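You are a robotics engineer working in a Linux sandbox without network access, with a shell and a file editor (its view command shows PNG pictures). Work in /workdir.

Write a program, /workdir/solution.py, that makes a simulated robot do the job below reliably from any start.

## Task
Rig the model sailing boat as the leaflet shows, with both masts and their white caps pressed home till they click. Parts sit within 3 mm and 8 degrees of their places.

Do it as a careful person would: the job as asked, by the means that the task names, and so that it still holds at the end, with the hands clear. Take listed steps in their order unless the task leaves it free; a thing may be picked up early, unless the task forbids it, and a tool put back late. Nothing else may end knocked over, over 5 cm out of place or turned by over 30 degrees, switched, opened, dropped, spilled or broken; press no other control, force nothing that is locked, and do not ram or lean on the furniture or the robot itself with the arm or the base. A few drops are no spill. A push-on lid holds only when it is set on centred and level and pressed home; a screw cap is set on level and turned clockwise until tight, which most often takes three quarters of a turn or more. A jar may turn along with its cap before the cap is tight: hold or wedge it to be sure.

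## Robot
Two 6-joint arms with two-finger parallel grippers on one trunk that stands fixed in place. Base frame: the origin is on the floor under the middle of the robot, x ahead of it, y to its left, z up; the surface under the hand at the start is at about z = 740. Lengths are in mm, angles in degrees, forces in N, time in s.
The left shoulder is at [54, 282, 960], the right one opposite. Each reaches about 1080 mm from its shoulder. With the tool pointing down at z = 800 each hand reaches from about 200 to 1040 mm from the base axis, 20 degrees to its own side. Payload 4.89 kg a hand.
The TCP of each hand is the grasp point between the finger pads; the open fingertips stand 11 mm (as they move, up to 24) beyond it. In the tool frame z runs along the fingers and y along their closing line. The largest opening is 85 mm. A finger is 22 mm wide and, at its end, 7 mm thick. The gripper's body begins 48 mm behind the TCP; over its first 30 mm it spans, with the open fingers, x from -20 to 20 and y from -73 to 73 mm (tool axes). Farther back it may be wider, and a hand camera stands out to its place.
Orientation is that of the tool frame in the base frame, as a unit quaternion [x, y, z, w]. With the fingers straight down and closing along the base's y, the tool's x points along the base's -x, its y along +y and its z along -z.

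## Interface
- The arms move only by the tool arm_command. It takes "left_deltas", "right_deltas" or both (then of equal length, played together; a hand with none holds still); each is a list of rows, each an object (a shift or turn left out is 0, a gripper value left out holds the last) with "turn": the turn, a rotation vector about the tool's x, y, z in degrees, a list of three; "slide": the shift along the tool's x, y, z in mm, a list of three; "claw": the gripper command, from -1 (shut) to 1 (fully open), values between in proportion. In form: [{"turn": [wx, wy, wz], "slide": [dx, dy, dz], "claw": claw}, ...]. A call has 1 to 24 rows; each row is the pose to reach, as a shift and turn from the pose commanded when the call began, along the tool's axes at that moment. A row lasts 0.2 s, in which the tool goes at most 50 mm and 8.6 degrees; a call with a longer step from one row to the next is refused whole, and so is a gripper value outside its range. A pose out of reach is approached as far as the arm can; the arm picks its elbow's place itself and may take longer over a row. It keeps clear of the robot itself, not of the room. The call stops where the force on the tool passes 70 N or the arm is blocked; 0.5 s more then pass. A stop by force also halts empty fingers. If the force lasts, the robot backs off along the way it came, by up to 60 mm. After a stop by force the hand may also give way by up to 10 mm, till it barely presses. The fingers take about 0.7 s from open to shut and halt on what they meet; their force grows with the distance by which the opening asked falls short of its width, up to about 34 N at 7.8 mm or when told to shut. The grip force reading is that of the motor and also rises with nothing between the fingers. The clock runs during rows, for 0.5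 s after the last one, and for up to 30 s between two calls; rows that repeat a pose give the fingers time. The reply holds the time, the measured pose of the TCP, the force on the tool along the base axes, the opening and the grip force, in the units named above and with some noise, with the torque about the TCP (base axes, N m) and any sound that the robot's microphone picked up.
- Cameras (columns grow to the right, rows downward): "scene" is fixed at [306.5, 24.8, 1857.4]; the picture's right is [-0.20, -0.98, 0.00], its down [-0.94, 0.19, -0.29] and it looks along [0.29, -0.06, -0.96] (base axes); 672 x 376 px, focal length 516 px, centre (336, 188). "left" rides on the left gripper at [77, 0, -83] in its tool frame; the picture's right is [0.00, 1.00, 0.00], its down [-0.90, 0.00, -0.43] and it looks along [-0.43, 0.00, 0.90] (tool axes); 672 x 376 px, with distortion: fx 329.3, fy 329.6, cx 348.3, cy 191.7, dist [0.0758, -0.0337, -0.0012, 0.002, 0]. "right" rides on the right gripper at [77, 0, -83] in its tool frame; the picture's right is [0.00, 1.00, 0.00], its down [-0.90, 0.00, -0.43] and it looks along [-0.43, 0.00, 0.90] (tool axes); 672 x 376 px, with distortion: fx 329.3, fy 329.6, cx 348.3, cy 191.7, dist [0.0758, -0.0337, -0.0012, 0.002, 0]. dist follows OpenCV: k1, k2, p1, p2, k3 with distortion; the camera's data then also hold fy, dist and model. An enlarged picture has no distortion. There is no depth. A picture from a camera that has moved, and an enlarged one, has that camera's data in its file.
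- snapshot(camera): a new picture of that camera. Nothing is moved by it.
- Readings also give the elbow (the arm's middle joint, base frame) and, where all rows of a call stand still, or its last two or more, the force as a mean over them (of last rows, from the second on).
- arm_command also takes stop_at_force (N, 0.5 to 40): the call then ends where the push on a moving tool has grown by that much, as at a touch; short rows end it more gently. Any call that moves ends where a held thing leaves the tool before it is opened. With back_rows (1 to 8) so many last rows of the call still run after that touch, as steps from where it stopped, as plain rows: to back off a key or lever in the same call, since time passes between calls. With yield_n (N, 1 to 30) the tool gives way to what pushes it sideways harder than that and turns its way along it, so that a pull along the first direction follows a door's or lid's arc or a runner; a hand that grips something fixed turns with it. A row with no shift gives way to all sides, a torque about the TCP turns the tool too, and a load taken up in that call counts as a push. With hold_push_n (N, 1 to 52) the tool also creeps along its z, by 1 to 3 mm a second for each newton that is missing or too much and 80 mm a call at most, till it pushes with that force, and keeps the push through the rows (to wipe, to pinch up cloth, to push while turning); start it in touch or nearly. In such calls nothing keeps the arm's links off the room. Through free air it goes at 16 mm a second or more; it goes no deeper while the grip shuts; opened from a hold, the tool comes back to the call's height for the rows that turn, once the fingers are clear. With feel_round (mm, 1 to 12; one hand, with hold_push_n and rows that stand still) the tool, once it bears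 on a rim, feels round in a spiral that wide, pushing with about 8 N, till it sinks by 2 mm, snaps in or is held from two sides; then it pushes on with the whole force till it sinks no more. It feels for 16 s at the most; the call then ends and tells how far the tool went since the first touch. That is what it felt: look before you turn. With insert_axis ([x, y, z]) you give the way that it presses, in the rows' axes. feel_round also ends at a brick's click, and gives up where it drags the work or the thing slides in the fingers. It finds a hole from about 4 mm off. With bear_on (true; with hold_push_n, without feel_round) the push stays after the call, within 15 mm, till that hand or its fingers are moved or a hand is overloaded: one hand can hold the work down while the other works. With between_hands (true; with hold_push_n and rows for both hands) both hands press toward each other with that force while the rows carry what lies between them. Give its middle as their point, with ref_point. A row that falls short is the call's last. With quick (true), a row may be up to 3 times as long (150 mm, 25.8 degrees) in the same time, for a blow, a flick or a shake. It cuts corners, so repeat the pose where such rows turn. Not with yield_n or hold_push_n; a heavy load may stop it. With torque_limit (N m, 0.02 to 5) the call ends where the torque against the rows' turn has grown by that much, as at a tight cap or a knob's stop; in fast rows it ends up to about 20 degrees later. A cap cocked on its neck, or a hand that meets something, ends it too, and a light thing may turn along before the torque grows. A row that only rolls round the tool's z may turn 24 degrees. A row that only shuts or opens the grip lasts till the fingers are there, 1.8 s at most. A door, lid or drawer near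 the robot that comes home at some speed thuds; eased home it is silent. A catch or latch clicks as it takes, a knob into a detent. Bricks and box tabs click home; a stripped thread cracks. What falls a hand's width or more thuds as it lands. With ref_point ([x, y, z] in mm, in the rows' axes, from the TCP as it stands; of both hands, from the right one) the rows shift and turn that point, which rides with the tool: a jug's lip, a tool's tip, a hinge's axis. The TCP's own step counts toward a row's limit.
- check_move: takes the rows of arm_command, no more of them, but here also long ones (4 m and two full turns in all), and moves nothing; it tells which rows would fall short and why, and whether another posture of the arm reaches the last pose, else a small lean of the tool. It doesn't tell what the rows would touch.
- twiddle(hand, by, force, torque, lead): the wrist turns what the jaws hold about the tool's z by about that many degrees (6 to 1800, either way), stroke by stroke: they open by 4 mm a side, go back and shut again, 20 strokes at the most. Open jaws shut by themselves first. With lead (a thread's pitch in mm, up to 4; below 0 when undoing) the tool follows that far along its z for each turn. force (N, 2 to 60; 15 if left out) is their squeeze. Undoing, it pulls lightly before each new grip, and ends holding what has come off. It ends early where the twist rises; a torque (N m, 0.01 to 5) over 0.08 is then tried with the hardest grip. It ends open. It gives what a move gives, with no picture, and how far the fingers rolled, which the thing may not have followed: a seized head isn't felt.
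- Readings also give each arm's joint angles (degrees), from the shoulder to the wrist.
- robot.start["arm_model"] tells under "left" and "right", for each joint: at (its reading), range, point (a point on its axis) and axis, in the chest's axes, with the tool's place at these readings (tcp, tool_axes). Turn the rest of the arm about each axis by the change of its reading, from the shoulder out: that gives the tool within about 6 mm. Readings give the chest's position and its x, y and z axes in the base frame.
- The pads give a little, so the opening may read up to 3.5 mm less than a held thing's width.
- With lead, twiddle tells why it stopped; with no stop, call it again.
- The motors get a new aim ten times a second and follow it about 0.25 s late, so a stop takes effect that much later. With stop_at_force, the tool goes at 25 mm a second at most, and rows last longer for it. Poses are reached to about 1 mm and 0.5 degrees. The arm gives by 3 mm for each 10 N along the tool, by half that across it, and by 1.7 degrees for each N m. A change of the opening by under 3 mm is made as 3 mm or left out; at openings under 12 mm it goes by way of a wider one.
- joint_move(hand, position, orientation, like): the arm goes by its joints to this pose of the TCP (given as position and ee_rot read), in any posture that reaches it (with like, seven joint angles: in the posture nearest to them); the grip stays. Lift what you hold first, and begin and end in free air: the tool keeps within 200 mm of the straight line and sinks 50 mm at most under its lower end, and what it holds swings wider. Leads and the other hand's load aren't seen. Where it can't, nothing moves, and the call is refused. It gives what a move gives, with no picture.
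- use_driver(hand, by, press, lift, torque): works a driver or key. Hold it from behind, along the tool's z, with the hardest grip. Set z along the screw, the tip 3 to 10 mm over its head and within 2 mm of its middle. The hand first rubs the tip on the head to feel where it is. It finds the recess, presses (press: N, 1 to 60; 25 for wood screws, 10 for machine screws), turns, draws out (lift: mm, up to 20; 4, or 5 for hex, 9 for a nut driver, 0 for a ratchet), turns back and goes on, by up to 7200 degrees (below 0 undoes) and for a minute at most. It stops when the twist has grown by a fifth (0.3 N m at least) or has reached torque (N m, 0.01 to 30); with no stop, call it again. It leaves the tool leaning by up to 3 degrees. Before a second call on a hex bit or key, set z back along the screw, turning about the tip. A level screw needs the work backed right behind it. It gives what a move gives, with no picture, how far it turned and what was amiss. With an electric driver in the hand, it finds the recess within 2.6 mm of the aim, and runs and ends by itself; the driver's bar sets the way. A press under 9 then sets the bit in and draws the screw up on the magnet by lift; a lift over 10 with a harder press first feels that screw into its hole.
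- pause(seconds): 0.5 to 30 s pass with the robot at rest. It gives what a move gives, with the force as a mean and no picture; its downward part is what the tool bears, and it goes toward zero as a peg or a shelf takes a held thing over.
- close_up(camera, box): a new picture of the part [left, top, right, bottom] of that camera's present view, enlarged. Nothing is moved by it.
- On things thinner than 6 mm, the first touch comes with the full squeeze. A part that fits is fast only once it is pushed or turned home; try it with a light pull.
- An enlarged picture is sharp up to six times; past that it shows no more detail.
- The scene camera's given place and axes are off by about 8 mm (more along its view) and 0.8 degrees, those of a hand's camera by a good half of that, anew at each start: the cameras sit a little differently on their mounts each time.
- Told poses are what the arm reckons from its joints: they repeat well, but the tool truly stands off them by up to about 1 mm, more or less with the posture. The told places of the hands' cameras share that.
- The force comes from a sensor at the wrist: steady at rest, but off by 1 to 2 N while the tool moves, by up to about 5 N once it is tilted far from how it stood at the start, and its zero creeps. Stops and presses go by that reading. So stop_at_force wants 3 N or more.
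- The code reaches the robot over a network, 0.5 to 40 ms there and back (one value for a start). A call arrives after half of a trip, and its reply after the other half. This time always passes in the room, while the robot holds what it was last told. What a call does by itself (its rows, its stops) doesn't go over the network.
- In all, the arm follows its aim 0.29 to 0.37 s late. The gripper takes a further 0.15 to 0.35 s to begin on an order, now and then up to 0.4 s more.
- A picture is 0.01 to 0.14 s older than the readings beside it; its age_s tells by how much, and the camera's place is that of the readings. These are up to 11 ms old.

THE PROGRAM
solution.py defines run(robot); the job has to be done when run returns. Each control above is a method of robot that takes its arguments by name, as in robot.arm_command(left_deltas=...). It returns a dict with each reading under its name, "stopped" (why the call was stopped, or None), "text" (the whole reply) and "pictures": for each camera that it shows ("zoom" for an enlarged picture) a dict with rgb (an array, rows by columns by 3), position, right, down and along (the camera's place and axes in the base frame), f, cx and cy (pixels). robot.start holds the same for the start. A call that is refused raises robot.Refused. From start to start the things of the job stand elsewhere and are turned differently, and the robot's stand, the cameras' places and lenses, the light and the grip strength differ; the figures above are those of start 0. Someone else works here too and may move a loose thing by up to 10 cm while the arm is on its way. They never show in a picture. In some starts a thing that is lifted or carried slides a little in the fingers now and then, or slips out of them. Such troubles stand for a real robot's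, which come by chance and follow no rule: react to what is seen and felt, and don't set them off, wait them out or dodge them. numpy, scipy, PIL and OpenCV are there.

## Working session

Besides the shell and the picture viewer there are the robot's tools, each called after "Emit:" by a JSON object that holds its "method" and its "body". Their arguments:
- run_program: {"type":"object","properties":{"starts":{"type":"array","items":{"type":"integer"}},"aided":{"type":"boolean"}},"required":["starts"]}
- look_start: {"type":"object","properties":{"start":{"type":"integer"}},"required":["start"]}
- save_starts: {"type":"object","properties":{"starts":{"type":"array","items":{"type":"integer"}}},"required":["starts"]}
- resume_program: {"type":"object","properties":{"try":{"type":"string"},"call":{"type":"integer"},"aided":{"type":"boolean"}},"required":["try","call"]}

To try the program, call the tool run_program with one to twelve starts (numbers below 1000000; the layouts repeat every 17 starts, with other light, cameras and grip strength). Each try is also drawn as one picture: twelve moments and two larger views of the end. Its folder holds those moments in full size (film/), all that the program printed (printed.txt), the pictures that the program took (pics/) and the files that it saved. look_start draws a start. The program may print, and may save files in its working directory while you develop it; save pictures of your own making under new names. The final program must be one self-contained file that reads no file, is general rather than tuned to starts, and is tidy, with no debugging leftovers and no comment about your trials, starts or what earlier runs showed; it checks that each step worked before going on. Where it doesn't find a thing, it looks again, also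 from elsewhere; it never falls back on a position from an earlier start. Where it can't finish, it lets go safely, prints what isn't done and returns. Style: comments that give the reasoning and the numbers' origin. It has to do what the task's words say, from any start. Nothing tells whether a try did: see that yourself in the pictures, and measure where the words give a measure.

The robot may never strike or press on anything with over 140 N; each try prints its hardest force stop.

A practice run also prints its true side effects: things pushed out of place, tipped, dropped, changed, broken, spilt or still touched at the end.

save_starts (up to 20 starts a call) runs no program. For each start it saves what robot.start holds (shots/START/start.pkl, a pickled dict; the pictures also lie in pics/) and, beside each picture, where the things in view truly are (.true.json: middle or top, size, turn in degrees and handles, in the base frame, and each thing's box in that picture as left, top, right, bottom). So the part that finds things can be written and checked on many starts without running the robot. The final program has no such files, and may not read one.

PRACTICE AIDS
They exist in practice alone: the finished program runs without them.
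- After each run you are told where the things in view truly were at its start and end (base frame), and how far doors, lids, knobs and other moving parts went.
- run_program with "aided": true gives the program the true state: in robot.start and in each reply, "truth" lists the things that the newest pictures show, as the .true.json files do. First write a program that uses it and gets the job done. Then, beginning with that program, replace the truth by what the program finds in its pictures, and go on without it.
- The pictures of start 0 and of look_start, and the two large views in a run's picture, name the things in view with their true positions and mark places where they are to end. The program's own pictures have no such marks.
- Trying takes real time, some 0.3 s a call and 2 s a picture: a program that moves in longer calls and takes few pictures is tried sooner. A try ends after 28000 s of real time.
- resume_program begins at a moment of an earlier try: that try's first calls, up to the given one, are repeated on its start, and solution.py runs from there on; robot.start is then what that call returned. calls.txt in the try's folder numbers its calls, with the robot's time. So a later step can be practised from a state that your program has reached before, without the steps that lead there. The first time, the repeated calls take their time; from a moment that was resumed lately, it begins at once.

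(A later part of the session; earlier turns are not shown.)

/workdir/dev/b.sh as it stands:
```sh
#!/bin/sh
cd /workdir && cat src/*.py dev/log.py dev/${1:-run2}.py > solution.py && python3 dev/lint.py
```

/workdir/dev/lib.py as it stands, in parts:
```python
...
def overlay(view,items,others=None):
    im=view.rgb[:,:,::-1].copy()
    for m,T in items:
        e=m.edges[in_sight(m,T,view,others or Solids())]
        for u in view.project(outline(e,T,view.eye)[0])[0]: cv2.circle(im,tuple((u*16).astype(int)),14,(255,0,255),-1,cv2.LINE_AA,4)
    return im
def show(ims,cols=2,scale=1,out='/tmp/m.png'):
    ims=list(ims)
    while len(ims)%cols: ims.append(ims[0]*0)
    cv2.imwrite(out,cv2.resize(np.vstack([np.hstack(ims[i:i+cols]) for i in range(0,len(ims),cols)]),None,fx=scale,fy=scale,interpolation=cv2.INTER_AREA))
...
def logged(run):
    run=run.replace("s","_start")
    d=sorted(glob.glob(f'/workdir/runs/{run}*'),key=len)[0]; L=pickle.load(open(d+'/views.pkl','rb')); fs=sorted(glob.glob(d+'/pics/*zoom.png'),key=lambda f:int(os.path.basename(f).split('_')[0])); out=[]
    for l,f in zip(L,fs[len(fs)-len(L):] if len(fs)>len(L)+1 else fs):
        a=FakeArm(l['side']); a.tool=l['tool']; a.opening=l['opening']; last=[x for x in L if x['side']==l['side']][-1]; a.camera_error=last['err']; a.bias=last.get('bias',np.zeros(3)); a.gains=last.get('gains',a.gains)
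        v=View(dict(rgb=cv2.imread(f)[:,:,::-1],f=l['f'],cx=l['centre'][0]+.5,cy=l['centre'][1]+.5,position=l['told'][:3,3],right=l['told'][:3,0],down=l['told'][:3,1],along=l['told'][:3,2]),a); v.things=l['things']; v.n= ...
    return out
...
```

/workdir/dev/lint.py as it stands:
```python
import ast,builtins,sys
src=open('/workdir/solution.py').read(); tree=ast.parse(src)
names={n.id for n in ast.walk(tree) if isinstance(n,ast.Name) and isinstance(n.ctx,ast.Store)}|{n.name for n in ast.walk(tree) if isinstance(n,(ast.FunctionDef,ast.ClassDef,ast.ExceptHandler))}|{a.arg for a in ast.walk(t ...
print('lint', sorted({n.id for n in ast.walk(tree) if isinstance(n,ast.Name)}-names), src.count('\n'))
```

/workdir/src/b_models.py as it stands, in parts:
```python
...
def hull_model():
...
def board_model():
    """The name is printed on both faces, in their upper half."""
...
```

```bash
cd /workdir/dev; cut -c1-150 ../runs/031_start54/log.txt | head -20; ./b.sh run3
```

```text
  cand name board v0-1  [0.86 0.76] [ 784.2 -134.8  781.6] yaw -83.8 tilt 8.8 0.5s
  ink 0.040
  ink 0.040
  ink 0.252
  ink 0.005
   shut empty #140
  inspect name board v3  0.65 [ 0.7  0.9 -1.1  0.5  0.1  0.2] True 
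== name board done=True call 144 t=324
 plan aft keg cost 3 3s right pt [-0. -0. -7.] w22 c0 tilt 15  right pt [-0. -0. -7.] w22 c0 tilt 15
  cand aft keg v4-4  [0.88] [ 732.5 -293.6  758.1] yaw -156.5 tilt 180.0 0.4s
 picked aft keg #149 o22.3
  line v5 #153 0.88 miss [ 0.4 -0.5 33.3] hand [ 0.   0.2  0.4 -0.2  0.  -0.4]
  line v6 #157 0.87/0.82 miss [ 0.   0.2 20.7] hand [-0.3  0.3  0.4 -0.2  0.1 -0.3]
  line v8 #160 0.87/0.81 miss [-0.   0.2 11.6] hand [-0.1  0.4  0.8 -0.1  0.  -0.2]
   #161  [830.1, 32.9, 844.8] F[0.6, -0.4, 0.9] o22.3 F by as much as was asked; the commanded pose now lies on th
  line v10 #163 0.81/0.83 miss [-0.1  0.2  0.1] hand [-0.   0.2  0.3  0.2 -0.  -0.3]
  inspect aft keg v12+  0.82/0.87 [-0.2 -0.1  0.1 -0.2 -0.5 -0. ] True 
== aft keg done=True call 167 t=364
  hull [ 853.2 -129.1  741.8] yaw -83.9 tilt 0.4
!! #182 left: []
lint [] 2599
```

Emit:
{"method": "run_program", "body": {"starts": [50,51,58,59,60,61,62,63,64,65,66,67]}}

```text
start 50: the program ran to its end; ended at 994 s after 547 calls; force stops 0; side effects: none; picture: runs/032_start50/film.png
truly, at the start (base frame, mm): model boat hull middle [608.0, 27.0, 790.0], turned -90.0 degrees; hiking pole middle [766.0, 450.0, 763.0], turned -90.0 degrees; hiking pole middle [766.0, 418.0, 763.0], turned -90.0 degrees; hiking pole middle [766.0, 386.0, 763.0], turned -90.0 degrees; hiking pole middle [766.0, 354.0, 763.0], turned -90.0 degrees; hiking pole middle [766.0, 322.0, 763.0], turned -90.0 degrees; hiking pole middle [766.0, 290.0, 763.0], turned -90.0 degrees; thwart middle [817.0, 194.0, 761.0], turned -79.0 degrees; thwart middle [815.0, 145.0, 761.0], turned -90.0 degrees; thwart middle [818.0, 84.0, 761.0], turned -89.0 degrees; water keg middle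 [718.0, -75.0, 758.0], turned -141.0 degrees; water keg middle [726.0, 160.0, 758.0], turned -129.0 degrees; name board middle [815.0, -115.0, 764.0], turned -90.0 degrees; steering oar middle [570.0, -334.0, 782.0], turned -90.0 degrees; mainsail middle [887.0, -305.0, 748.0], turned -33.0 degrees; foresail middle [656.0, -345.0, 837.0], turned -90.0 degrees
truly, at the end (base frame, mm): model boat hull middle [608.0, 27.0, 790.0], turned -90.0 degrees; hiking pole middle [642.0, 158.0, 830.0], turned -90.0 degrees; hiking pole middle [640.0, 125.0, 830.0], turned -90.0 degrees; hiking pole middle [638.0, 93.0, 830.0], turned -90.0 degrees; hiking pole middle [637.0, 61.0, 830.0], turned -90.0 degrees; hiking pole middle [637.0, 29.0, 830.0], turned -90.0 degrees; hiking pole middle [639.0, -2.0, 830.0], turned -90.0 degrees; thwart middle [612.0, -122.0, 828.0], turned -90.0 degrees; thwart middle [613.0, -37.0, 828.0], turned -90.0 degrees; thwart middle [613.0, 233.0, 828.0], turned -90.0 degrees; water keg middle [612.0, -80.0, 821.0], turned -85.0 degrees; water keg middle [614.0, 193.0, 821.0], turned 17.0 degrees; name board middle [547.0, 28.0, 776.0], turned -90.0 degrees; steering oar middle [614.0, 285.0, 832.0], turned -90.0 degrees; mainsail middle [578.0, 22.0, 905.0], turned -91.0 degrees; foresail middle [591.0, -84.0, 890.0], turned -91.0 degrees
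The boat is rigged.

start 51: the program ran to its end; ended at 1157 s after 590 calls; force stops 0; side effects: none; picture: runs/032_start51/film.png
truly, at the start (base frame, mm): model boat hull middle [575.0, -16.0, 790.0], turned -90.0 degrees; hiking pole middle [716.0, 400.0, 763.0], turned -90.0 degrees; hiking pole middle [716.0, 368.0, 763.0], turned -90.0 degrees; hiking pole middle [716.0, 336.0, 763.0], turned -90.0 degrees; hiking pole middle [716.0, 304.0, 763.0], turned -90.0 degrees; hiking pole middle [716.0, 272.0, 763.0], turned -90.0 degrees; hiking pole middle [716.0, 240.0, 763.0], turned -90.0 degrees; thwart middle [763.0, 146.0, 761.0], turned -85.0 degrees; thwart middle [765.0, 95.0, 761.0], turned -90.0 degrees; thwart middle [762.0, 47.0, 761.0], turned -91.0 degrees; water keg middle [693.0, -142.0, 751.0], turned 88.0 degrees; water keg middle [726.0, -213.0, 766.0], turned 154.0 degrees; name board middle [765.0, -165.0, 764.0], turned -90.0 degrees; steering oar middle [520.0, -384.0, 782.0], turned -90.0 degrees; mainsail middle [777.0, -371.0, 750.0], turned 179.0 degrees; foresail middle [606.0, -395.0, 837.0], turned -90.0 degrees
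truly, at the end (base frame, mm): model boat hull middle [572.0, -18.0, 790.0], turned -90.0 degrees; hiking pole middle [605.0, 113.0, 830.0], turned -90.0 degrees; hiking pole middle [602.0, 81.0, 830.0], turned -90.0 degrees; hiking pole middle [600.0, 49.0, 830.0], turned -90.0 degrees; hiking pole middle [600.0, 17.0, 830.0], turned -90.0 degrees; hiking pole middle [600.0, -14.0, 830.0], turned -90.0 degrees; hiking pole middle [601.0, -46.0, 830.0], turned -90.0 degrees; thwart middle [576.0, -167.0, 828.0], turned -90.0 degrees; thwart middle [577.0, -81.0, 828.0], turned -90.0 degrees; thwart middle [576.0, 189.0, 828.0], turned -90.0 degrees; water keg middle [577.0, -125.0, 821.0], turned -10.0 degrees; water keg middle [576.0, 148.0, 821.0], turned -8.0 degrees; name board middle [510.0, -17.0, 776.0], turned -90.0 degrees; steering oar middle [576.0, 240.0, 832.0], turned -90.0 degrees; mainsail middle [542.0, -22.0, 905.0], turned -90.0 degrees; foresail middle [554.0, -129.0, 890.0], turned -89.0 degrees
The boat is rigged.

start 58: the program ran to its end; ended at 1107 s after 563 calls; force stops 0; side effects: none; picture: runs/032_start58/film.png
truly, at the start (base frame, mm): model boat hull middle [657.0, -71.0, 790.0], turned -93.0 degrees; hiking pole middle [836.0, 353.0, 763.0], turned -88.0 degrees; hiking pole middle [816.0, 318.0, 763.0], turned -90.0 degrees; hiking pole middle [816.0, 286.0, 763.0], turned -90.0 degrees; hiking pole middle [816.0, 254.0, 763.0], turned -90.0 degrees; hiking pole middle [816.0, 222.0, 763.0], turned -90.0 degrees; hiking pole middle [816.0, 190.0, 763.0], turned -90.0 degrees; thwart middle [865.0, 101.0, 761.0], turned -90.0 degrees; thwart middle [865.0, 45.0, 761.0], turned -90.0 degrees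; thwart middle [865.0, -11.0, 761.0], turned -90.0 degrees; water keg middle [780.0, -26.0, 758.0], turned -51.0 degrees; water keg middle [879.0, -350.0, 758.0], turned -87.0 degrees; name board middle [865.0, -215.0, 764.0], turned -90.0 degrees; steering oar middle [620.0, -434.0, 782.0], turned -90.0 degrees; mainsail middle [871.0, -524.0, 776.0], turned 49.0 degrees; foresail middle [679.0, -437.0, 761.0], turned 10.0 degrees
truly, at the end (base frame, mm): model boat hull middle [657.0, -71.0, 790.0], turned -93.0 degrees; hiking pole middle [697.0, 57.0, 830.0], turned -93.0 degrees; hiking pole middle [694.0, 26.0, 830.0], turned -93.0 degrees; hiking pole middle [690.0, -6.0, 830.0], turned -94.0 degrees; hiking pole middle [688.0, -38.0, 830.0], turned -93.0 degrees; hiking pole middle [687.0, -70.0, 830.0], turned -93.0 degrees; hiking pole middle [686.0, -102.0, 830.0], turned -93.0 degrees; thwart middle [654.0, -220.0, 828.0], turned -94.0 degrees; thwart middle [659.0, -136.0, 828.0], turned -93.0 degrees; thwart middle [673.0, 135.0, 828.0], turned -93.0 degrees; water keg middle [657.0, -179.0, 821.0], turned -158.0 degrees; water keg middle [671.0, 93.0, 821.0], turned -50.0 degrees; name board middle [596.0, -67.0, 776.0], turned 87.0 degrees; steering oar middle [676.0, 186.0, 832.0], turned -93.0 degrees; mainsail middle [627.0, -75.0, 905.0], turned -92.0 degrees; foresail middle [635.0, -181.0, 890.0], turned -95.0 degrees
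The boat is rigged.

start 59: the program ran to its end; ended at 1262 s after 649 calls; force stops 0; side effects: none; picture: runs/032_start59/film.png
truly, at the start (base frame, mm): model boat hull middle [575.0, 84.0, 790.0], turned -90.0 degrees; hiking pole middle [716.0, 500.0, 763.0], turned -90.0 degrees; hiking pole middle [716.0, 468.0, 763.0], turned -90.0 degrees; hiking pole middle [716.0, 436.0, 763.0], turned -90.0 degrees; hiking pole middle [716.0, 404.0, 763.0], turned -90.0 degrees; hiking pole middle [716.0, 372.0, 763.0], turned -90.0 degrees; hiking pole middle [716.0, 340.0, 763.0], turned -90.0 degrees; thwart middle [765.0, 251.0, 761.0], turned -90.0 degrees; thwart middle [765.0, 195.0, 761.0], turned -90.0 degrees; thwart middle [765.0, 139.0, 761.0], turned -90.0 degrees; water keg middle [685.0, -52.0, 751.0], turned 91.0 degrees; water keg middle [678.0, -241.0, 758.0], turned 1.0 degrees; name board middle [765.0, -65.0, 764.0], turned -90.0 degrees; steering oar middle [520.0, -284.0, 782.0], turned -90.0 degrees; mainsail middle [851.0, -246.0, 749.0], turned 155.0 degrees; foresail middle [634.0, -463.0, 746.0], turned 134.0 degrees
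truly, at the end (base frame, mm): model boat hull middle [575.0, 84.0, 790.0], turned -90.0 degrees; hiking pole middle [609.0, 214.0, 830.0], turned -90.0 degrees; hiking pole middle [607.0, 182.0, 830.0], turned -90.0 degrees; hiking pole middle [605.0, 150.0, 830.0], turned -90.0 degrees; hiking pole middle [604.0, 119.0, 830.0], turned -90.0 degrees; hiking pole middle [604.0, 86.0, 830.0], turned -90.0 degrees; hiking pole middle [606.0, 55.0, 830.0], turned -90.0 degrees; thwart middle [580.0, -65.0, 828.0], turned -90.0 degrees; thwart middle [580.0, 19.0, 828.0], turned -90.0 degrees; thwart middle [581.0, 290.0, 828.0], turned -90.0 degrees; water keg middle [581.0, -24.0, 821.0], turned -162.0 degrees; water keg middle [580.0, 249.0, 821.0], turned -75.0 degrees; name board middle [514.0, 84.0, 776.0], turned -90.0 degrees; steering oar middle [581.0, 341.0, 832.0], turned -90.0 degrees; mainsail middle [546.0, 79.0, 905.0], turned -91.0 degrees; foresail middle [558.0, -28.0, 890.0], turned -90.0 degrees
advance: the left arm was stopped on its way
The boat is rigged.

start 60: the program ran to its end; ended at 1047 s after 559 calls; force stops 0; side effects: none; picture: runs/032_start60/film.png
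truly, at the start (base frame, mm): model boat hull middle [584.0, 36.0, 790.0], turned -85.0 degrees; hiking pole middle [770.0, 459.0, 763.0], turned -89.0 degrees; hiking pole middle [766.0, 418.0, 763.0], turned -90.0 degrees; hiking pole middle [766.0, 386.0, 763.0], turned -90.0 degrees; hiking pole middle [766.0, 354.0, 763.0], turned -90.0 degrees; hiking pole middle [766.0, 322.0, 763.0], turned -90.0 degrees; hiking pole middle [766.0, 290.0, 763.0], turned -90.0 degrees; thwart middle [815.0, 201.0, 761.0], turned -90.0 degrees; thwart middle [815.0, 152.0, 761.0], turned -87.0 degrees; thwart middle [814.0, 85.0, 761.0], turned -87.0 degrees; water keg middle [738.0, -189.0, 758.0], turned 42.0 degrees; water keg middle [721.0, -39.0, 758.0], turned -155.0 degrees; name board middle [815.0, -115.0, 764.0], turned -90.0 degrees; steering oar middle [570.0, -334.0, 782.0], turned -90.0 degrees; mainsail middle [796.0, -321.0, 751.0], turned -140.0 degrees; foresail middle [656.0, -345.0, 837.0], turned -90.0 degrees
truly, at the end (base frame, mm): model boat hull middle [584.0, 36.0, 790.0], turned -85.0 degrees; hiking pole middle [607.0, 170.0, 830.0], turned -85.0 degrees; hiking pole middle [606.0, 137.0, 830.0], turned -85.0 degrees; hiking pole middle [607.0, 105.0, 830.0], turned -86.0 degrees; hiking pole middle [610.0, 73.0, 830.0], turned -85.0 degrees; hiking pole middle [612.0, 41.0, 830.0], turned -86.0 degrees; hiking pole middle [616.0, 9.0, 830.0], turned -86.0 degrees; thwart middle [602.0, -112.0, 828.0], turned -86.0 degrees; thwart middle [594.0, -27.0, 828.0], turned -85.0 degrees; thwart middle [572.0, 242.0, 828.0], turned -85.0 degrees; water keg middle [576.0, 202.0, 821.0], turned -63.0 degrees; water keg middle [598.0, -70.0, 821.0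], turned 125.0 degrees; name board middle [523.0, 32.0, 776.0], turned -85.0 degrees; steering oar middle [568.0, 294.0, 832.0], turned -85.0 degrees; mainsail middle [554.0, 29.0, 905.0], turned -85.0 degrees; foresail middle [576.0, -76.0, 890.0], turned -86.0 degrees
The boat is rigged.

start 61: the program ran to its end; ended at 1152 s after 608 calls; force stops 0; side effects: none; picture: runs/032_start61/film.png
truly, at the start (base frame, mm): model boat hull middle [675.0, 66.0, 790.0], turned 90.0 degrees; hiking pole middle [533.0, -350.0, 763.0], turned 90.0 degrees; hiking pole middle [533.0, -318.0, 763.0], turned 90.0 degrees; hiking pole middle [533.0, -286.0, 763.0], turned 90.0 degrees; hiking pole middle [533.0, -254.0, 763.0], turned 90.0 degrees; hiking pole middle [533.0, -222.0, 763.0], turned 90.0 degrees; hiking pole middle [533.0, -190.0, 763.0], turned 90.0 degrees; thwart middle [480.0, -91.0, 761.0], turned 94.0 degrees; thwart middle [485.0, -45.0, 761.0], turned 90.0 degrees; thwart middle [484.0, 51.0, 751.0], turned 93.0 degrees; water keg middle [543.0, 200.0, 758.0], turned -30.0 degrees; water keg middle [379.0, 311.0, 758.0], turned -109.0 degrees; name board middle [485.0, 215.0, 764.0], turned 90.0 degrees; steering oar middle [730.0, 434.0, 782.0], turned 90.0 degrees; mainsail middle [496.0, 446.0, 773.0], turned 70.0 degrees; foresail middle [644.0, 445.0, 837.0], turned 90.0 degrees
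truly, at the end (base frame, mm): model boat hull middle [675.0, 66.0, 790.0], turned 90.0 degrees; hiking pole middle [641.0, -65.0, 830.0], turned 90.0 degrees; hiking pole middle [645.0, -33.0, 830.0], turned 90.0 degrees; hiking pole middle [646.0, -1.0, 830.0], turned 90.0 degrees; hiking pole middle [647.0, 31.0, 830.0], turned 90.0 degrees; hiking pole middle [646.0, 63.0, 830.0], turned 90.0 degrees; hiking pole middle [645.0, 94.0, 830.0], turned 90.0 degrees; thwart middle [670.0, 215.0, 828.0], turned 90.0 degrees; thwart middle [670.0, 130.0, 828.0], turned 90.0 degrees; thwart middle [670.0, -141.0, 828.0], turned 90.0 degrees; water keg middle [670.0, -100.0, 821.0], turned -37.0 degrees; name board middle [736.0, 66.0, 776.0], turned 90.0 degrees; steering oar middle [670.0, -192.0, 832.0], turned 90.0 degrees; mainsail middle [705.0, 70.0, 905.0], turned 90.0 degrees; foresail middle [693.0, 177.0, 890.0], turned 91.0 degrees; masthead cap middle [670.0, 130.0, 1006.0], turned -41.0 degrees
advance: the fingers met something on their way to the name board
advance: the fingers missed the aft keg
The boat is rigged.

start 62: the program ran to its end; ended at 1778 s after 924 calls; force stops 0; side effects: none; picture: runs/032_start62/film.png
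truly, at the start (base frame, mm): model boat hull middle [856.0, -25.0, 790.0], turned 91.0 degrees; hiking pole middle [683.0, -400.0, 763.0], turned 90.0 degrees; hiking pole middle [683.0, -368.0, 763.0], turned 90.0 degrees; hiking pole middle [683.0, -336.0, 763.0], turned 90.0 degrees; hiking pole middle [683.0, -304.0, 763.0], turned 90.0 degrees; hiking pole middle [683.0, -272.0, 763.0], turned 90.0 degrees; hiking pole middle [680.0, -237.0, 763.0], turned 90.0 degrees; thwart middle [629.0, -139.0, 761.0], turned 88.0 degrees; thwart middle [635.0, -95.0, 761.0], turned 90.0 degrees; thwart middle [635.0, -39.0, 761.0], turned 90.0 degrees; water keg middle [728.0, -99.0, 758.0], turned -55.0 degrees; water keg middle [563.0, -289.0, 758.0], turned 158.0 degrees; name board middle [635.0, 165.0, 764.0], turned 90.0 degrees; steering oar middle [880.0, 384.0, 782.0], turned 90.0 degrees; mainsail middle [667.0, 373.0, 851.0], turned 90.0 degrees; foresail middle [1052.0, 379.0, 746.0], turned -140.0 degrees
truly, at the end (base frame, mm): model boat hull middle [782.0, 32.0, 790.0], turned 95.0 degrees; hiking pole middle [760.0, -102.0, 830.0], turned 95.0 degrees; hiking pole middle [760.0, -69.0, 830.0], turned 95.0 degrees; hiking pole middle [759.0, -38.0, 830.0], turned 95.0 degrees; hiking pole middle [757.0, -5.0, 830.0], turned 95.0 degrees; hiking pole middle [754.0, 26.0, 830.0], turned 94.0 degrees; hiking pole middle [750.0, 58.0, 830.0], turned 95.0 degrees; thwart middle [766.0, 180.0, 828.0], turned 95.0 degrees; thwart middle [772.0, 95.0, 828.0], turned 95.0 degrees; thwart middle [794.0, -175.0, 828.0], turned 95.0 degrees; water keg middle [791.0, -134.0, 821.0], turned -160.0 degrees; water keg middle [769.0, 138.0, 821.0], turned -128.0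 degrees; name board middle [507.0, 394.0, 743.0], turned -7.0 degrees; steering oar middle [798.0, -226.0, 832.0], turned 95.0 degrees; mainsail middle [811.0, 39.0, 905.0], turned 94.0 degrees; foresail middle [791.0, 144.0, 890.0], turned 95.0 degrees
advance: the name board does not go into its place
Not done: name board

start 63: the program ran to its end; ended at 1287 s after 665 calls; force stops 0; side effects: none; picture: runs/032_start63/film.png
truly, at the start (base frame, mm): model boat hull middle [662.0, 24.0, 790.0], turned -92.0 degrees; hiking pole middle [821.0, 460.0, 763.0], turned -94.0 degrees; hiking pole middle [816.0, 418.0, 763.0], turned -90.0 degrees; hiking pole middle [816.0, 386.0, 763.0], turned -90.0 degrees; hiking pole middle [816.0, 354.0, 763.0], turned -90.0 degrees; hiking pole middle [816.0, 322.0, 763.0], turned -90.0 degrees; hiking pole middle [816.0, 290.0, 763.0], turned -90.0 degrees; thwart middle [862.0, 196.0, 761.0], turned -92.0 degrees; thwart middle [865.0, 145.0, 761.0], turned -90.0 degrees; thwart middle [865.0, 59.0, 757.0], turned -86.0 degrees; water keg middle [785.0, 157.0, 758.0], turned 123.0 degrees; water keg middle [783.0, 108.0, 758.0], turned -15.0 degrees; name board middle [865.0, -115.0, 764.0], turned -90.0 degrees; steering oar middle [620.0, -334.0, 782.0], turned -90.0 degrees; mainsail middle [927.0, -320.0, 750.0], turned 160.0 degrees; foresail middle [839.0, -451.0, 757.0], turned 124.0 degrees
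truly, at the end (base frame, mm): model boat hull middle [662.0, 24.0, 790.0], turned -92.0 degrees; hiking pole middle [701.0, 153.0, 830.0], turned -93.0 degrees; hiking pole middle [696.0, 122.0, 830.0], turned -92.0 degrees; hiking pole middle [694.0, 90.0, 830.0], turned -92.0 degrees; hiking pole middle [691.0, 58.0, 830.0], turned -93.0 degrees; hiking pole middle [690.0, 25.0, 830.0], turned -93.0 degrees; hiking pole middle [691.0, -5.0, 830.0], turned -92.0 degrees; thwart middle [662.0, -125.0, 828.0], turned -92.0 degrees; thwart middle [664.0, -41.0, 828.0], turned -92.0 degrees; thwart middle [674.0, 230.0, 828.0], turned 88.0 degrees; water keg middle [663.0, -83.0, 821.0], turned 167.0 degrees; water keg middle [673.0, 190.0, 821.0], turned -53.0 degrees; name board middle [601.0, 27.0, 776.0], turned -92.0 degrees; steering oar middle [676.0, 282.0, 832.0], turned -92.0 degrees; mainsail middle [632.0, 21.0, 905.0], turned -92.0 degrees; foresail middle [640.0, -87.0, 890.0], turned -92.0 degrees
advance: the name board slipped out of the fingers
advance: the mainsail's cap is not where it was
The boat is rigged.

start 64: the program ran to its end; ended at 1048 s after 558 calls; force stops 0; side effects: none; picture: runs/032_start64/film.png
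truly, at the start (base frame, mm): model boat hull middle [603.0, 43.0, 790.0], turned -91.0 degrees; hiking pole middle [766.0, 450.0, 763.0], turned -90.0 degrees; hiking pole middle [766.0, 418.0, 763.0], turned -90.0 degrees; hiking pole middle [766.0, 386.0, 763.0], turned -90.0 degrees; hiking pole middle [766.0, 354.0, 763.0], turned -90.0 degrees; hiking pole middle [766.0, 322.0, 763.0], turned -90.0 degrees; hiking pole middle [771.0, 280.0, 763.0], turned -90.0 degrees; thwart middle [815.0, 201.0, 761.0], turned -90.0 degrees; thwart middle [813.0, 158.0, 761.0], turned -91.0 degrees; thwart middle [815.0, 89.0, 761.0], turned -90.0 degrees; water keg middle [848.0, -135.0, 766.0], turned 5.0 degrees; water keg middle [745.0, 109.0, 758.0], turned 68.0 degrees; name board middle [815.0, -115.0, 764.0], turned -90.0 degrees; steering oar middle [570.0, -334.0, 782.0], turned -90.0 degrees; mainsail middle [848.0, -320.0, 750.0], turned 166.0 degrees; foresail middle [764.0, -461.0, 746.0], turned 128.0 degrees
truly, at the end (base frame, mm): model boat hull middle [603.0, 43.0, 790.0], turned -91.0 degrees; hiking pole middle [637.0, 173.0, 830.0], turned -91.0 degrees; hiking pole middle [635.0, 141.0, 830.0], turned -90.0 degrees; hiking pole middle [633.0, 109.0, 830.0], turned -91.0 degrees; hiking pole middle [632.0, 77.0, 830.0], turned -91.0 degrees; hiking pole middle [632.0, 45.0, 830.0], turned -90.0 degrees; hiking pole middle [634.0, 13.0, 830.0], turned -90.0 degrees; thwart middle [607.0, -107.0, 828.0], turned -91.0 degrees; thwart middle [608.0, -22.0, 828.0], turned -91.0 degrees; thwart middle [610.0, 249.0, 828.0], turned -91.0 degrees; water keg middle [608.0, -64.0, 821.0], turned -143.0 degrees; water keg middle [610.0, 208.0, 821.0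], turned 95.0 degrees; name board middle [542.0, 44.0, 776.0], turned -91.0 degrees; steering oar middle [611.0, 301.0, 832.0], turned -91.0 degrees; mainsail middle [574.0, 39.0, 905.0], turned -91.0 degrees; foresail middle [585.0, -68.0, 890.0], turned -92.0 degrees
The boat is rigged.

start 65: the program ran to its end; ended at 1359 s after 726 calls; force stops 0; side effects: none; picture: runs/032_start65/film.png
truly, at the start (base frame, mm): model boat hull middle [568.0, -91.0, 790.0], turned -89.0 degrees; hiking pole middle [702.0, 359.0, 763.0], turned -87.0 degrees; hiking pole middle [716.0, 318.0, 763.0], turned -90.0 degrees; hiking pole middle [716.0, 286.0, 763.0], turned -90.0 degrees; hiking pole middle [716.0, 254.0, 763.0], turned -90.0 degrees; hiking pole middle [716.0, 222.0, 763.0], turned -90.0 degrees; hiking pole middle [716.0, 190.0, 763.0], turned -90.0 degrees; thwart middle [765.0, 101.0, 761.0], turned -90.0 degrees; thwart middle [764.0, 35.0, 761.0], turned -88.0 degrees; thwart middle [765.0, -11.0, 761.0], turned -90.0 degrees; water keg middle [694.0, -208.0, 758.0], turned 122.0 degrees; water keg middle [677.0, -366.0, 758.0], turned -116.0 degrees; name board middle [765.0, -215.0, 764.0], turned -90.0 degrees; steering oar middle [520.0, -434.0, 782.0], turned -90.0 degrees; mainsail middle [860.0, -497.0, 747.0], turned -110.0 degrees; foresail middle [473.0, -472.0, 748.0], turned -106.0 degrees
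truly, at the end (base frame, mm): model boat hull middle [568.0, -91.0, 790.0], turned -89.0 degrees; hiking pole middle [598.0, 42.0, 830.0], turned -87.0 degrees; hiking pole middle [596.0, 9.0, 830.0], turned -89.0 degrees; hiking pole middle [595.0, -23.0, 830.0], turned -88.0 degrees; hiking pole middle [595.0, -55.0, 830.0], turned -89.0 degrees; hiking pole middle [597.0, -86.0, 830.0], turned -88.0 degrees; hiking pole middle [599.0, -119.0, 830.0], turned -88.0 degrees; thwart middle [576.0, -239.0, 828.0], turned -89.0 degrees; thwart middle [574.0, -155.0, 828.0], turned -89.0 degrees; thwart middle [567.0, 116.0, 828.0], turned 91.0 degrees; water keg middle [569.0, 75.0, 821.0], turned 119.0 degrees; water keg middle [576.0, -197.0, 821.0], turned -18.0 degrees; name board middle [506.0, -91.0, 776.0], turned -89.0 degrees; steering oar middle [566.0, 167.0, 832.0], turned -89.0 degrees; mainsail middle [538.0, -96.0, 905.0], turned -89.0 degrees; foresail middle [554.0, -202.0, 890.0], turned -90.0 degrees
advance: the aft keg is not where it was
advance: the right arm was stopped on its way
advance: the left arm was stopped on its way
advance: the left arm was stopped on its way
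The boat is rigged.

start 66: the program ran to its end; ended at 1061 s after 557 calls; force stops 0; side effects: none; picture: runs/032_start66/film.png
truly, at the start (base frame, mm): model boat hull middle [531.0, 72.0, 790.0], turned -89.0 degrees; hiking pole middle [716.0, 450.0, 763.0], turned -90.0 degrees; hiking pole middle [716.0, 418.0, 763.0], turned -90.0 degrees; hiking pole middle [716.0, 386.0, 763.0], turned -90.0 degrees; hiking pole middle [716.0, 354.0, 763.0], turned -90.0 degrees; hiking pole middle [716.0, 322.0, 763.0], turned -90.0 degrees; hiking pole middle [716.0, 290.0, 763.0], turned -90.0 degrees; thwart middle [770.0, 174.0, 761.0], turned -93.0 degrees; thwart middle [763.0, 131.0, 761.0], turned -91.0 degrees; thwart middle [765.0, 89.0, 761.0], turned -90.0 degrees; water keg middle [645.0, -47.0, 758.0], turned -136.0 degrees; water keg middle [837.0, -298.0, 758.0], turned -109.0 degrees; name board middle [765.0, -115.0, 764.0], turned -90.0 degrees; steering oar middle [520.0, -334.0, 782.0], turned -90.0 degrees; mainsail middle [733.0, -323.0, 851.0], turned -90.0 degrees; foresail middle [606.0, -345.0, 837.0], turned -90.0 degrees
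truly, at the end (base frame, mm): model boat hull middle [531.0, 72.0, 790.0], turned -89.0 degrees; hiking pole middle [562.0, 203.0, 830.0], turned -89.0 degrees; hiking pole middle [559.0, 171.0, 830.0], turned -89.0 degrees; hiking pole middle [559.0, 139.0, 830.0], turned -89.0 degrees; hiking pole middle [559.0, 108.0, 830.0], turned -89.0 degrees; hiking pole middle [560.0, 75.0, 830.0], turned -89.0 degrees; hiking pole middle [561.0, 44.0, 830.0], turned -89.0 degrees; thwart middle [539.0, -77.0, 828.0], turned -89.0 degrees; thwart middle [538.0, 8.0, 828.0], turned -89.0 degrees; thwart middle [531.0, 279.0, 828.0], turned -89.0 degrees; water keg middle [538.0, -35.0, 821.0], turned -8.0 degrees; water keg middle [532.0, 239.0, 821.0], turned 165.0 degrees; name board middle [469.0, 72.0, 776.0], turned -89.0 degrees; steering oar middle [530.0, 330.0, 832.0], turned -89.0 degrees; mainsail middle [500.0, 66.0, 905.0], turned -88.0 degrees; foresail middle [517.0, -39.0, 890.0], turned -90.0 degrees
advance: the aft keg is not where it was
The boat is rigged.

start 67: the program ran to its end; ended at 1086 s after 564 calls; force stops 0; side effects: none; picture: runs/032_start67/film.png
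truly, at the start (base frame, mm): model boat hull middle [608.0, 27.0, 790.0], turned -90.0 degrees; hiking pole middle [766.0, 450.0, 763.0], turned -90.0 degrees; hiking pole middle [766.0, 418.0, 763.0], turned -90.0 degrees; hiking pole middle [766.0, 386.0, 763.0], turned -90.0 degrees; hiking pole middle [766.0, 354.0, 763.0], turned -90.0 degrees; hiking pole middle [766.0, 322.0, 763.0], turned -90.0 degrees; hiking pole middle [766.0, 290.0, 763.0], turned -90.0 degrees; thwart middle [817.0, 194.0, 761.0], turned -79.0 degrees; thwart middle [815.0, 145.0, 761.0], turned -90.0 degrees; thwart middle [818.0, 85.0, 761.0], turned -89.0 degrees; water keg middle [718.0, -75.0, 758.0], turned -141.0 degrees; water keg middle [726.0, 161.0, 758.0], turned -129.0 degrees; name board middle [815.0, -115.0, 764.0], turned -90.0 degrees; steering oar middle [570.0, -334.0, 782.0], turned -90.0 degrees; mainsail middle [887.0, -305.0, 748.0], turned -33.0 degrees; foresail middle [656.0, -345.0, 837.0], turned -90.0 degrees
truly, at the end (base frame, mm): model boat hull middle [608.0, 27.0, 790.0], turned -90.0 degrees; hiking pole middle [643.0, 158.0, 830.0], turned -90.0 degrees; hiking pole middle [640.0, 125.0, 830.0], turned -90.0 degrees; hiking pole middle [637.0, 94.0, 830.0], turned -90.0 degrees; hiking pole middle [637.0, 62.0, 830.0], turned -90.0 degrees; hiking pole middle [637.0, 29.0, 830.0], turned -91.0 degrees; hiking pole middle [639.0, -3.0, 830.0], turned -90.0 degrees; thwart middle [612.0, -122.0, 828.0], turned -91.0 degrees; thwart middle [613.0, -37.0, 828.0], turned -90.0 degrees; thwart middle [613.0, 234.0, 828.0], turned -90.0 degrees; water keg middle [614.0, -80.0, 821.0], turned 85.0 degrees; water keg middle [613.0, 193.0, 821.0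], turned -61.0 degrees; name board middle [546.0, 28.0, 776.0], turned -90.0 degrees; steering oar middle [614.0, 285.0, 832.0], turned -90.0 degrees; mainsail middle [578.0, 22.0, 905.0], turned -90.0 degrees; foresail middle [591.0, -84.0, 890.0], turned -91.0 degrees
The boat is rigged.
```

```bash
cd /workdir/runs; sed -n '/== stock/,/plan aft keg/p' 032_start62/log.txt | grep -v "ink \|short\|  line" | sed 's/  */ /g' | cut -c1-165 | head -75; for s in 59 65; do grep -B3 "stopped on its way" 032_start$s/log.txt | cut -c1-170; done
```

```text
== stock bias [ 0.64 -0.42 -0.29] gains [1. 1.06 1.13] [1. 1.02 1.05] call 77 t=179
 cand aft keg v41-42 [0.88 0.89] [727.3 -98.3 758.1] yaw 73.9 tilt 180.0 0.8s
 cand aft keg v41-42 any [0.89 0.89 0.89] [727.3 -98.3 758.1] yaw 158.1 tilt 180.0 3.1s
 cand aft keg v43-43 [0.89] [727.3 -98.3 758. ] yaw 149.7 tilt 180.0 0.5s
 picked aft keg #87 o22.5
 #93 [558.3, 513.0, 783.4] F[-0.1, 0.0, 0.8] o22.0 F by as much as was asked; the commanded pose now lies on th
 cand aft keg v45-46 [0.89] [557.9 513. 757.8] yaw 179.6 tilt 180.0 0.8s
 cand aft keg v45-46 any [0.89 0.89 0.88] [557.9 513. 757.8] yaw -42.0 tilt 180.0 3.1s
 cand foresail's cap v47-48 [0.91 0.91] [764.8 314.1 739.9] yaw 93.4 tilt 0.0 0.7s
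 cand foresail's cap v47-48 any [0.91 0.91 0.91] [764.8 314.1 739.9] yaw 62.2 tilt 0.0 2.3s
 cand foresail's cap v49-49 [0.88 0.88] [764.8 313.9 740. ] yaw -4.1 tilt 0.0 0.3s
 picked foresail's cap #109 o18.0
 #115 [615.7, 307.5, 768.8] F[-0.8, -0.4, 1.2] o18.0 F by as much as was asked; the commanded pose now lies on th
 cand foresail's cap v51-52 [0.91 0.9 ] [613.8 312.2 740. ] yaw 72.1 tilt 0.0 0.4s
 cand foresail's cap v51-52 any [0.91 0.9 0.9 ] [613.8 312.2 740. ] yaw 78.0 tilt 0.0 2.0s
 hull [777. 30.7 740.3] yaw 94.7 tilt 0.1
 plan name board cost 12 0s left pt [49. 0. 14.] w6 c0 tilt 0 left pt [49. 0. 14.] w6 c0 tilt 6
 cand name board v57-57 [0.82 0.9 ] [635. 165. 764.] yaw 90.1 tilt 0.0 0.2s
 picked name board #145 o6.0
 #156 [845.4, 85.2, 814.5] F[-1.0, 2.3, 0.2] o6.0 F by as much as was asked; the commanded pose now lies on th
 #165 [845.6, 84.5, 815.2] F[-0.7, -0.5, -1.0] o6.0 F by as much as was asked; the commanded pose now lies on th
 #174 [845.6, 84.3, 814.8] F[-0.8, -0.2, -0.5] o6.0 F by as much as was asked; the commanded pose now lies on th
 #183 [845.7, 83.1, 815.6] F[-0.4, 1.1, 0.0] o6.0 F by as much as was asked; the commanded pose now lies on th
!! #186 advance: the name board does not go into its place
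 hull [776.7 31. 740.2] yaw 94.7 tilt 0.2
== recovered call 197 t=443
 plan name board cost 17 1s left pt [49. 0. 14.] w6 c0 tilt 0 stage [467.2 391.2 765.5] yaw 111.1 tilt 15.2 
 #201 [445.9, 426.1, 815.6] F[0.6, -0.3, 0.3] o6.0 F by as much as was asked; the commanded pose now lies on th
== name board done=False call 203 t=460
 cand name board v87-88 [0.35 0.37 0.33] [470.2 389.4 768.9] yaw 117.2 tilt 18.8 0.4s
 cand name board v87-88 any [0.95 0.95 0.95] [452.5 388.1 742.9] yaw 117.1 tilt 90.0 2.3s
 cand name board v89-90 [0.95] [452.6 388.1 742.9] yaw 117.1 tilt 90.0 0.4s
 plan name board cost 18 1s left pt [42. 0. 0.] w32 c3 tilt 0 stage [512.6 444.9 743. ] yaw 142.7 tilt 90.0 
 cand name board v91-91 [0.87] [452.9 387.9 742.9] yaw -62.9 tilt 90.0 0.3s
 picked name board #218 o32.0
 #224 [479.5, 470.1, 764.8] F[-1.0, 0.3, -0.9] o32.0 F by as much as was asked; the commanded pose now lies on th
== name board done=False call 226 t=508
 cand name board v93-94 [0.9] [511.9 445.2 741.4] yaw 142.7 tilt 90.0 0.4s
 plan name board cost 26 1s left pt [-42. 0. 0.] w32 c3 tilt 0 stage [447.9 332.4 743. ] yaw 144.1 tilt 90.0 
 cand name board v95-95 [0.9] [511.7 445.3 743. ] yaw 142.7 tilt 90.0 0.4s
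 picked name board #235 o32.0
 #240 [481.7, 307.7, 764.0] F[-0.7, 0.0, -0.1] o32.0 F by as much as was asked; the commanded pose now lies on th
== name board done=False call 242 t=540
 cand name board v97-98 [0.9] [447.3 332.4 742.8] yaw 144.2 tilt 90.0 0.5s
 plan name board cost 19 1s left pt [-42. 0. 0.] w32 c3 tilt 0 stage [479.8 388.3 743. ] yaw -100.7 tilt 90.0 
 cand name board v99-99 [0.9] [447. 332.4 743. ] yaw 144.2 tilt 90.0 0.3s
 picked name board #251 o32.0
 #255 [488.2, 428.5, 772.8] F[-1.0, 0.2, -0.9] o0.0 the held thing left the tool; the commanded pose is now the 
 #256 [488.3, 428.6, 770.5] F[-0.8, 0.0, -0.8] o0.0 F by as much as was asked; the commanded pose now lies on th
== name board done=False call 258 t=570
 cand name board v101-102 [0.86] [480. 389.1 742.9] yaw -101.4 tilt 90.0 0.4s
 plan name board cost 18 1s left pt [0. 0. 0.] w32 c3 tilt 0 stage [476.3 424.3 743. ] yaw -147.4 tilt 90.0 
 cand name board v103-103 [0.91] [480.2 388.2 742.9] yaw -101.4 tilt 90.0 0.3s
 picked name board #267 o32.0
 #272 [477.0, 423.9, 763.9] F[-1.1, 0.0, 0.0] o32.0 F by as much as was asked; the commanded pose now lies on th
== name board done=False call 274 t=598
 cand name board v105-106 [0.92] [476.3 424.1 743. ] yaw -147.2 tilt 90.0 0.4s
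 plan name board cost 18 1s left pt [0. 0. 0.] w32 c3 tilt 0 stage [506.6 464.2 743. ] yaw -48.6 tilt 90.0 
 cand name board v107-107 [0.91] [476. 423.7 743. ] yaw -147.2 tilt 90.0 0.3s
 picked name board #283 o32.0
== name board done=False call 290 t=626
 cand name board v109-110 [0.9] [507. 463.5 742. ] yaw -48.6 tilt 90.0 0.4s
 plan name board cost 22 1s left pt [42. 0. 0.] w32 c3 tilt 0 stage [464.9 447.8 743. ] yaw -47.0 tilt 90.0 
 cand name board v111-111 [0.91] [507.1 463.4 742.3] yaw -48.7 tilt 90.0 0.3s
 picked name board #299 o32.0
 #304 [493.6, 416.5, 764.7] F[-0.6, 0.2, 0.2] o32.0 F by as much as was asked; the commanded pose now lies on th
== name board done=False call 306 t=654
 cand name board v113-114 [0.93] [465. 447.6 742.9] yaw -47.2 tilt 90.0 0.4s
 plan name board cost 18 1s left pt [42. 0. 0.] w32 c3 tilt 0 stage [514.6 400.1 743. ] yaw -142.1 tilt 90.0 
 cand name board v115-115 [0.89] [465.3 447.4 742.9] yaw -47.2 tilt 90.0 0.3s
 picked name board #315 o32.0
 #320 [481.9, 374.5, 765.1] F[-0.8, 0.5, 0.3] o32.0 F by as much as was asked; the commanded pose now lies on th
== name board done=False call 322 t=683
 cand name board v117-118 [0.89] [514.5 400.2 742.9] yaw -142.3 tilt 90.0 0.5s
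 plan name board cost 18 1s left pt [42. 0. 0.] w32 c3 tilt 0 stage [474. 382.8 743. ] yaw 79.7 tilt 90.0 
  cand foresail's cap v210-210  [0.88 0.72 0.67] [389.4 -34.3 749.4] yaw 51.7 tilt 87.9 0.2s
 picked foresail's cap #527 o18.0
   #529  [425.2, 2.7, 904.9] F[-0.1, -0.5, 0.0] o0.0 the held thing left the tool; the commanded pose is now the  heard: thud
!! #529 advance: the left arm was stopped on its way
  cand orange thwart v86-86  [0.88] [765.7 -10.2 761.4] yaw -90.1 tilt 0.0 0.3s
 picked orange thwart #188 o76.9
   #190  [765.2, -8.4, 892.9] F[-0.7, -0.6, -0.8] o2.3 the held thing left the tool; the commanded pose is now the 
!! #190 advance: the right arm was stopped on its way
--
  cand pole 2 v137-137  [0.86] [648.1 222.1 763.5] yaw -90.0 tilt 0.0 0.3s
 picked pole 2 #312 o10.9
   #314  [703.2, 223.6, 900.2] F[-0.4, -0.9, -0.3] o0.0 the held thing left the tool; the commanded pose is now the 
!! #314 advance: the left arm was stopped on its way
--
  cand pole 5 v182-182  [0.86] [648.4 318.1 763.5] yaw -90.0 tilt 0.0 0.3s
 picked pole 5 #420 o10.9
   #422  [665.8, 221.4, 914.9] F[-0.5, 0.6, -0.1] o0.0 the held thing left the tool; the commanded pose is now the  heard: thud
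!! #422 advance: the left arm was stopped on its way
```

```bash
cd /workdir/dev; sed -n '/picked name board #145/,/#186/p' ../runs/032_start62/log.txt | grep -v "   #" | sed 's/  */ /g' | cut -c1-165; cat > q.py <<'E'
from lib import *
V=logged('032s62'); b=board_model(); h=hull_model()
show([cv2.resize(overlay(V[i],[(b,V[i].things['name board'])]+[(h,V[i].things['hull'])]*(i in (63,64))),(672,376)) for i in (59,60,61,62,63,64)],2,.9)
E
python3 q.py
```

```text
 picked name board #145 o6.0
 line v58 #148 0.92 miss [-1.1 -0.8 32.4] [-1. -0.8 31.6] hand [-0.1 -0.1 -0. -1.6 0.3 0. ]
 line v59 #152 0.79/0.90 miss [-0.4 1.2 19. ] [-0.1 1.2 19.7] hand [-1.6 0.7 0.2 -0. -0.4 -0. ]
 line v61 #155 0.73/0.85 miss [-0.6 1.5 8.8] [-0.1 1.5 10.3] hand [-2.1 0.9 0.1 -0. -0.7 0.1]
 line v63 #158 0.73/0.87 miss [ 1. -0.3 6.1] [ 0.4 -0.4 2.1] hand [-2. 0.8 -0.6 -0.2 1.1 0.1]
 line v65 #161 0.76/0.83 miss [-0.5 -1.7 15.4] [-0.4 -1.7 15.5] hand [-1.4 0.9 -0.1 -0.2 1.4 0.1]
 line v67 #164 0.74/0.92 miss [0.3 0.6 9.4] [0.4 0.6 9.6] hand [-1.3 0.7 -0.5 -0.1 1.3 0. ]
 line v69 #167 0.73/0.83 miss [ 0.9 -0.5 7.1] [ 0.3 -0.7 2.4] hand [-1.9 0.9 -0.2 -0.4 3.5 0.1]
 line v71 #170 0.71/0.89 miss [ 0.1 -0.8 15.4] [-0.4 -0.8 16.2] hand [-1.6 0.9 -0.5 -0.3 3.1 0.1]
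 line v73 #173 0.73/0.85 miss [-0.2 0.4 10.1] [ 0. 0.5 11.5] hand [-1.7 0.7 -0.6 -0.2 2.8 0. ]
 line v75 #176 0.75/0.86 miss [-0.3 -0.5 5.5] [ 0.1 -0.6 1.2] hand [-1.7 1. 0.8 -0.3 4.6 0.3]
 line v77 #179 0.78/0.90 miss [ 0.5 0.2 14. ] [ 0. 0.2 15.1] hand [-2.1 0.9 0.4 0.1 4.2 0.1]
 line v79 #182 0.76/0.91 miss [ 0.8 -0.1 9.6] [ 0.3 -0.2 10.1] hand [-2.6 0.6 0.5 -0. 4.1 0.1]
 line v81 #185 0.78/0.90 miss [-0.3 -0.5 6.3] [-0.1 -0.6 2.1] hand [-2.4 1.2 0.7 -0.1 6.1 0.1]
!! #186 advance: the name board does not go into its place
```

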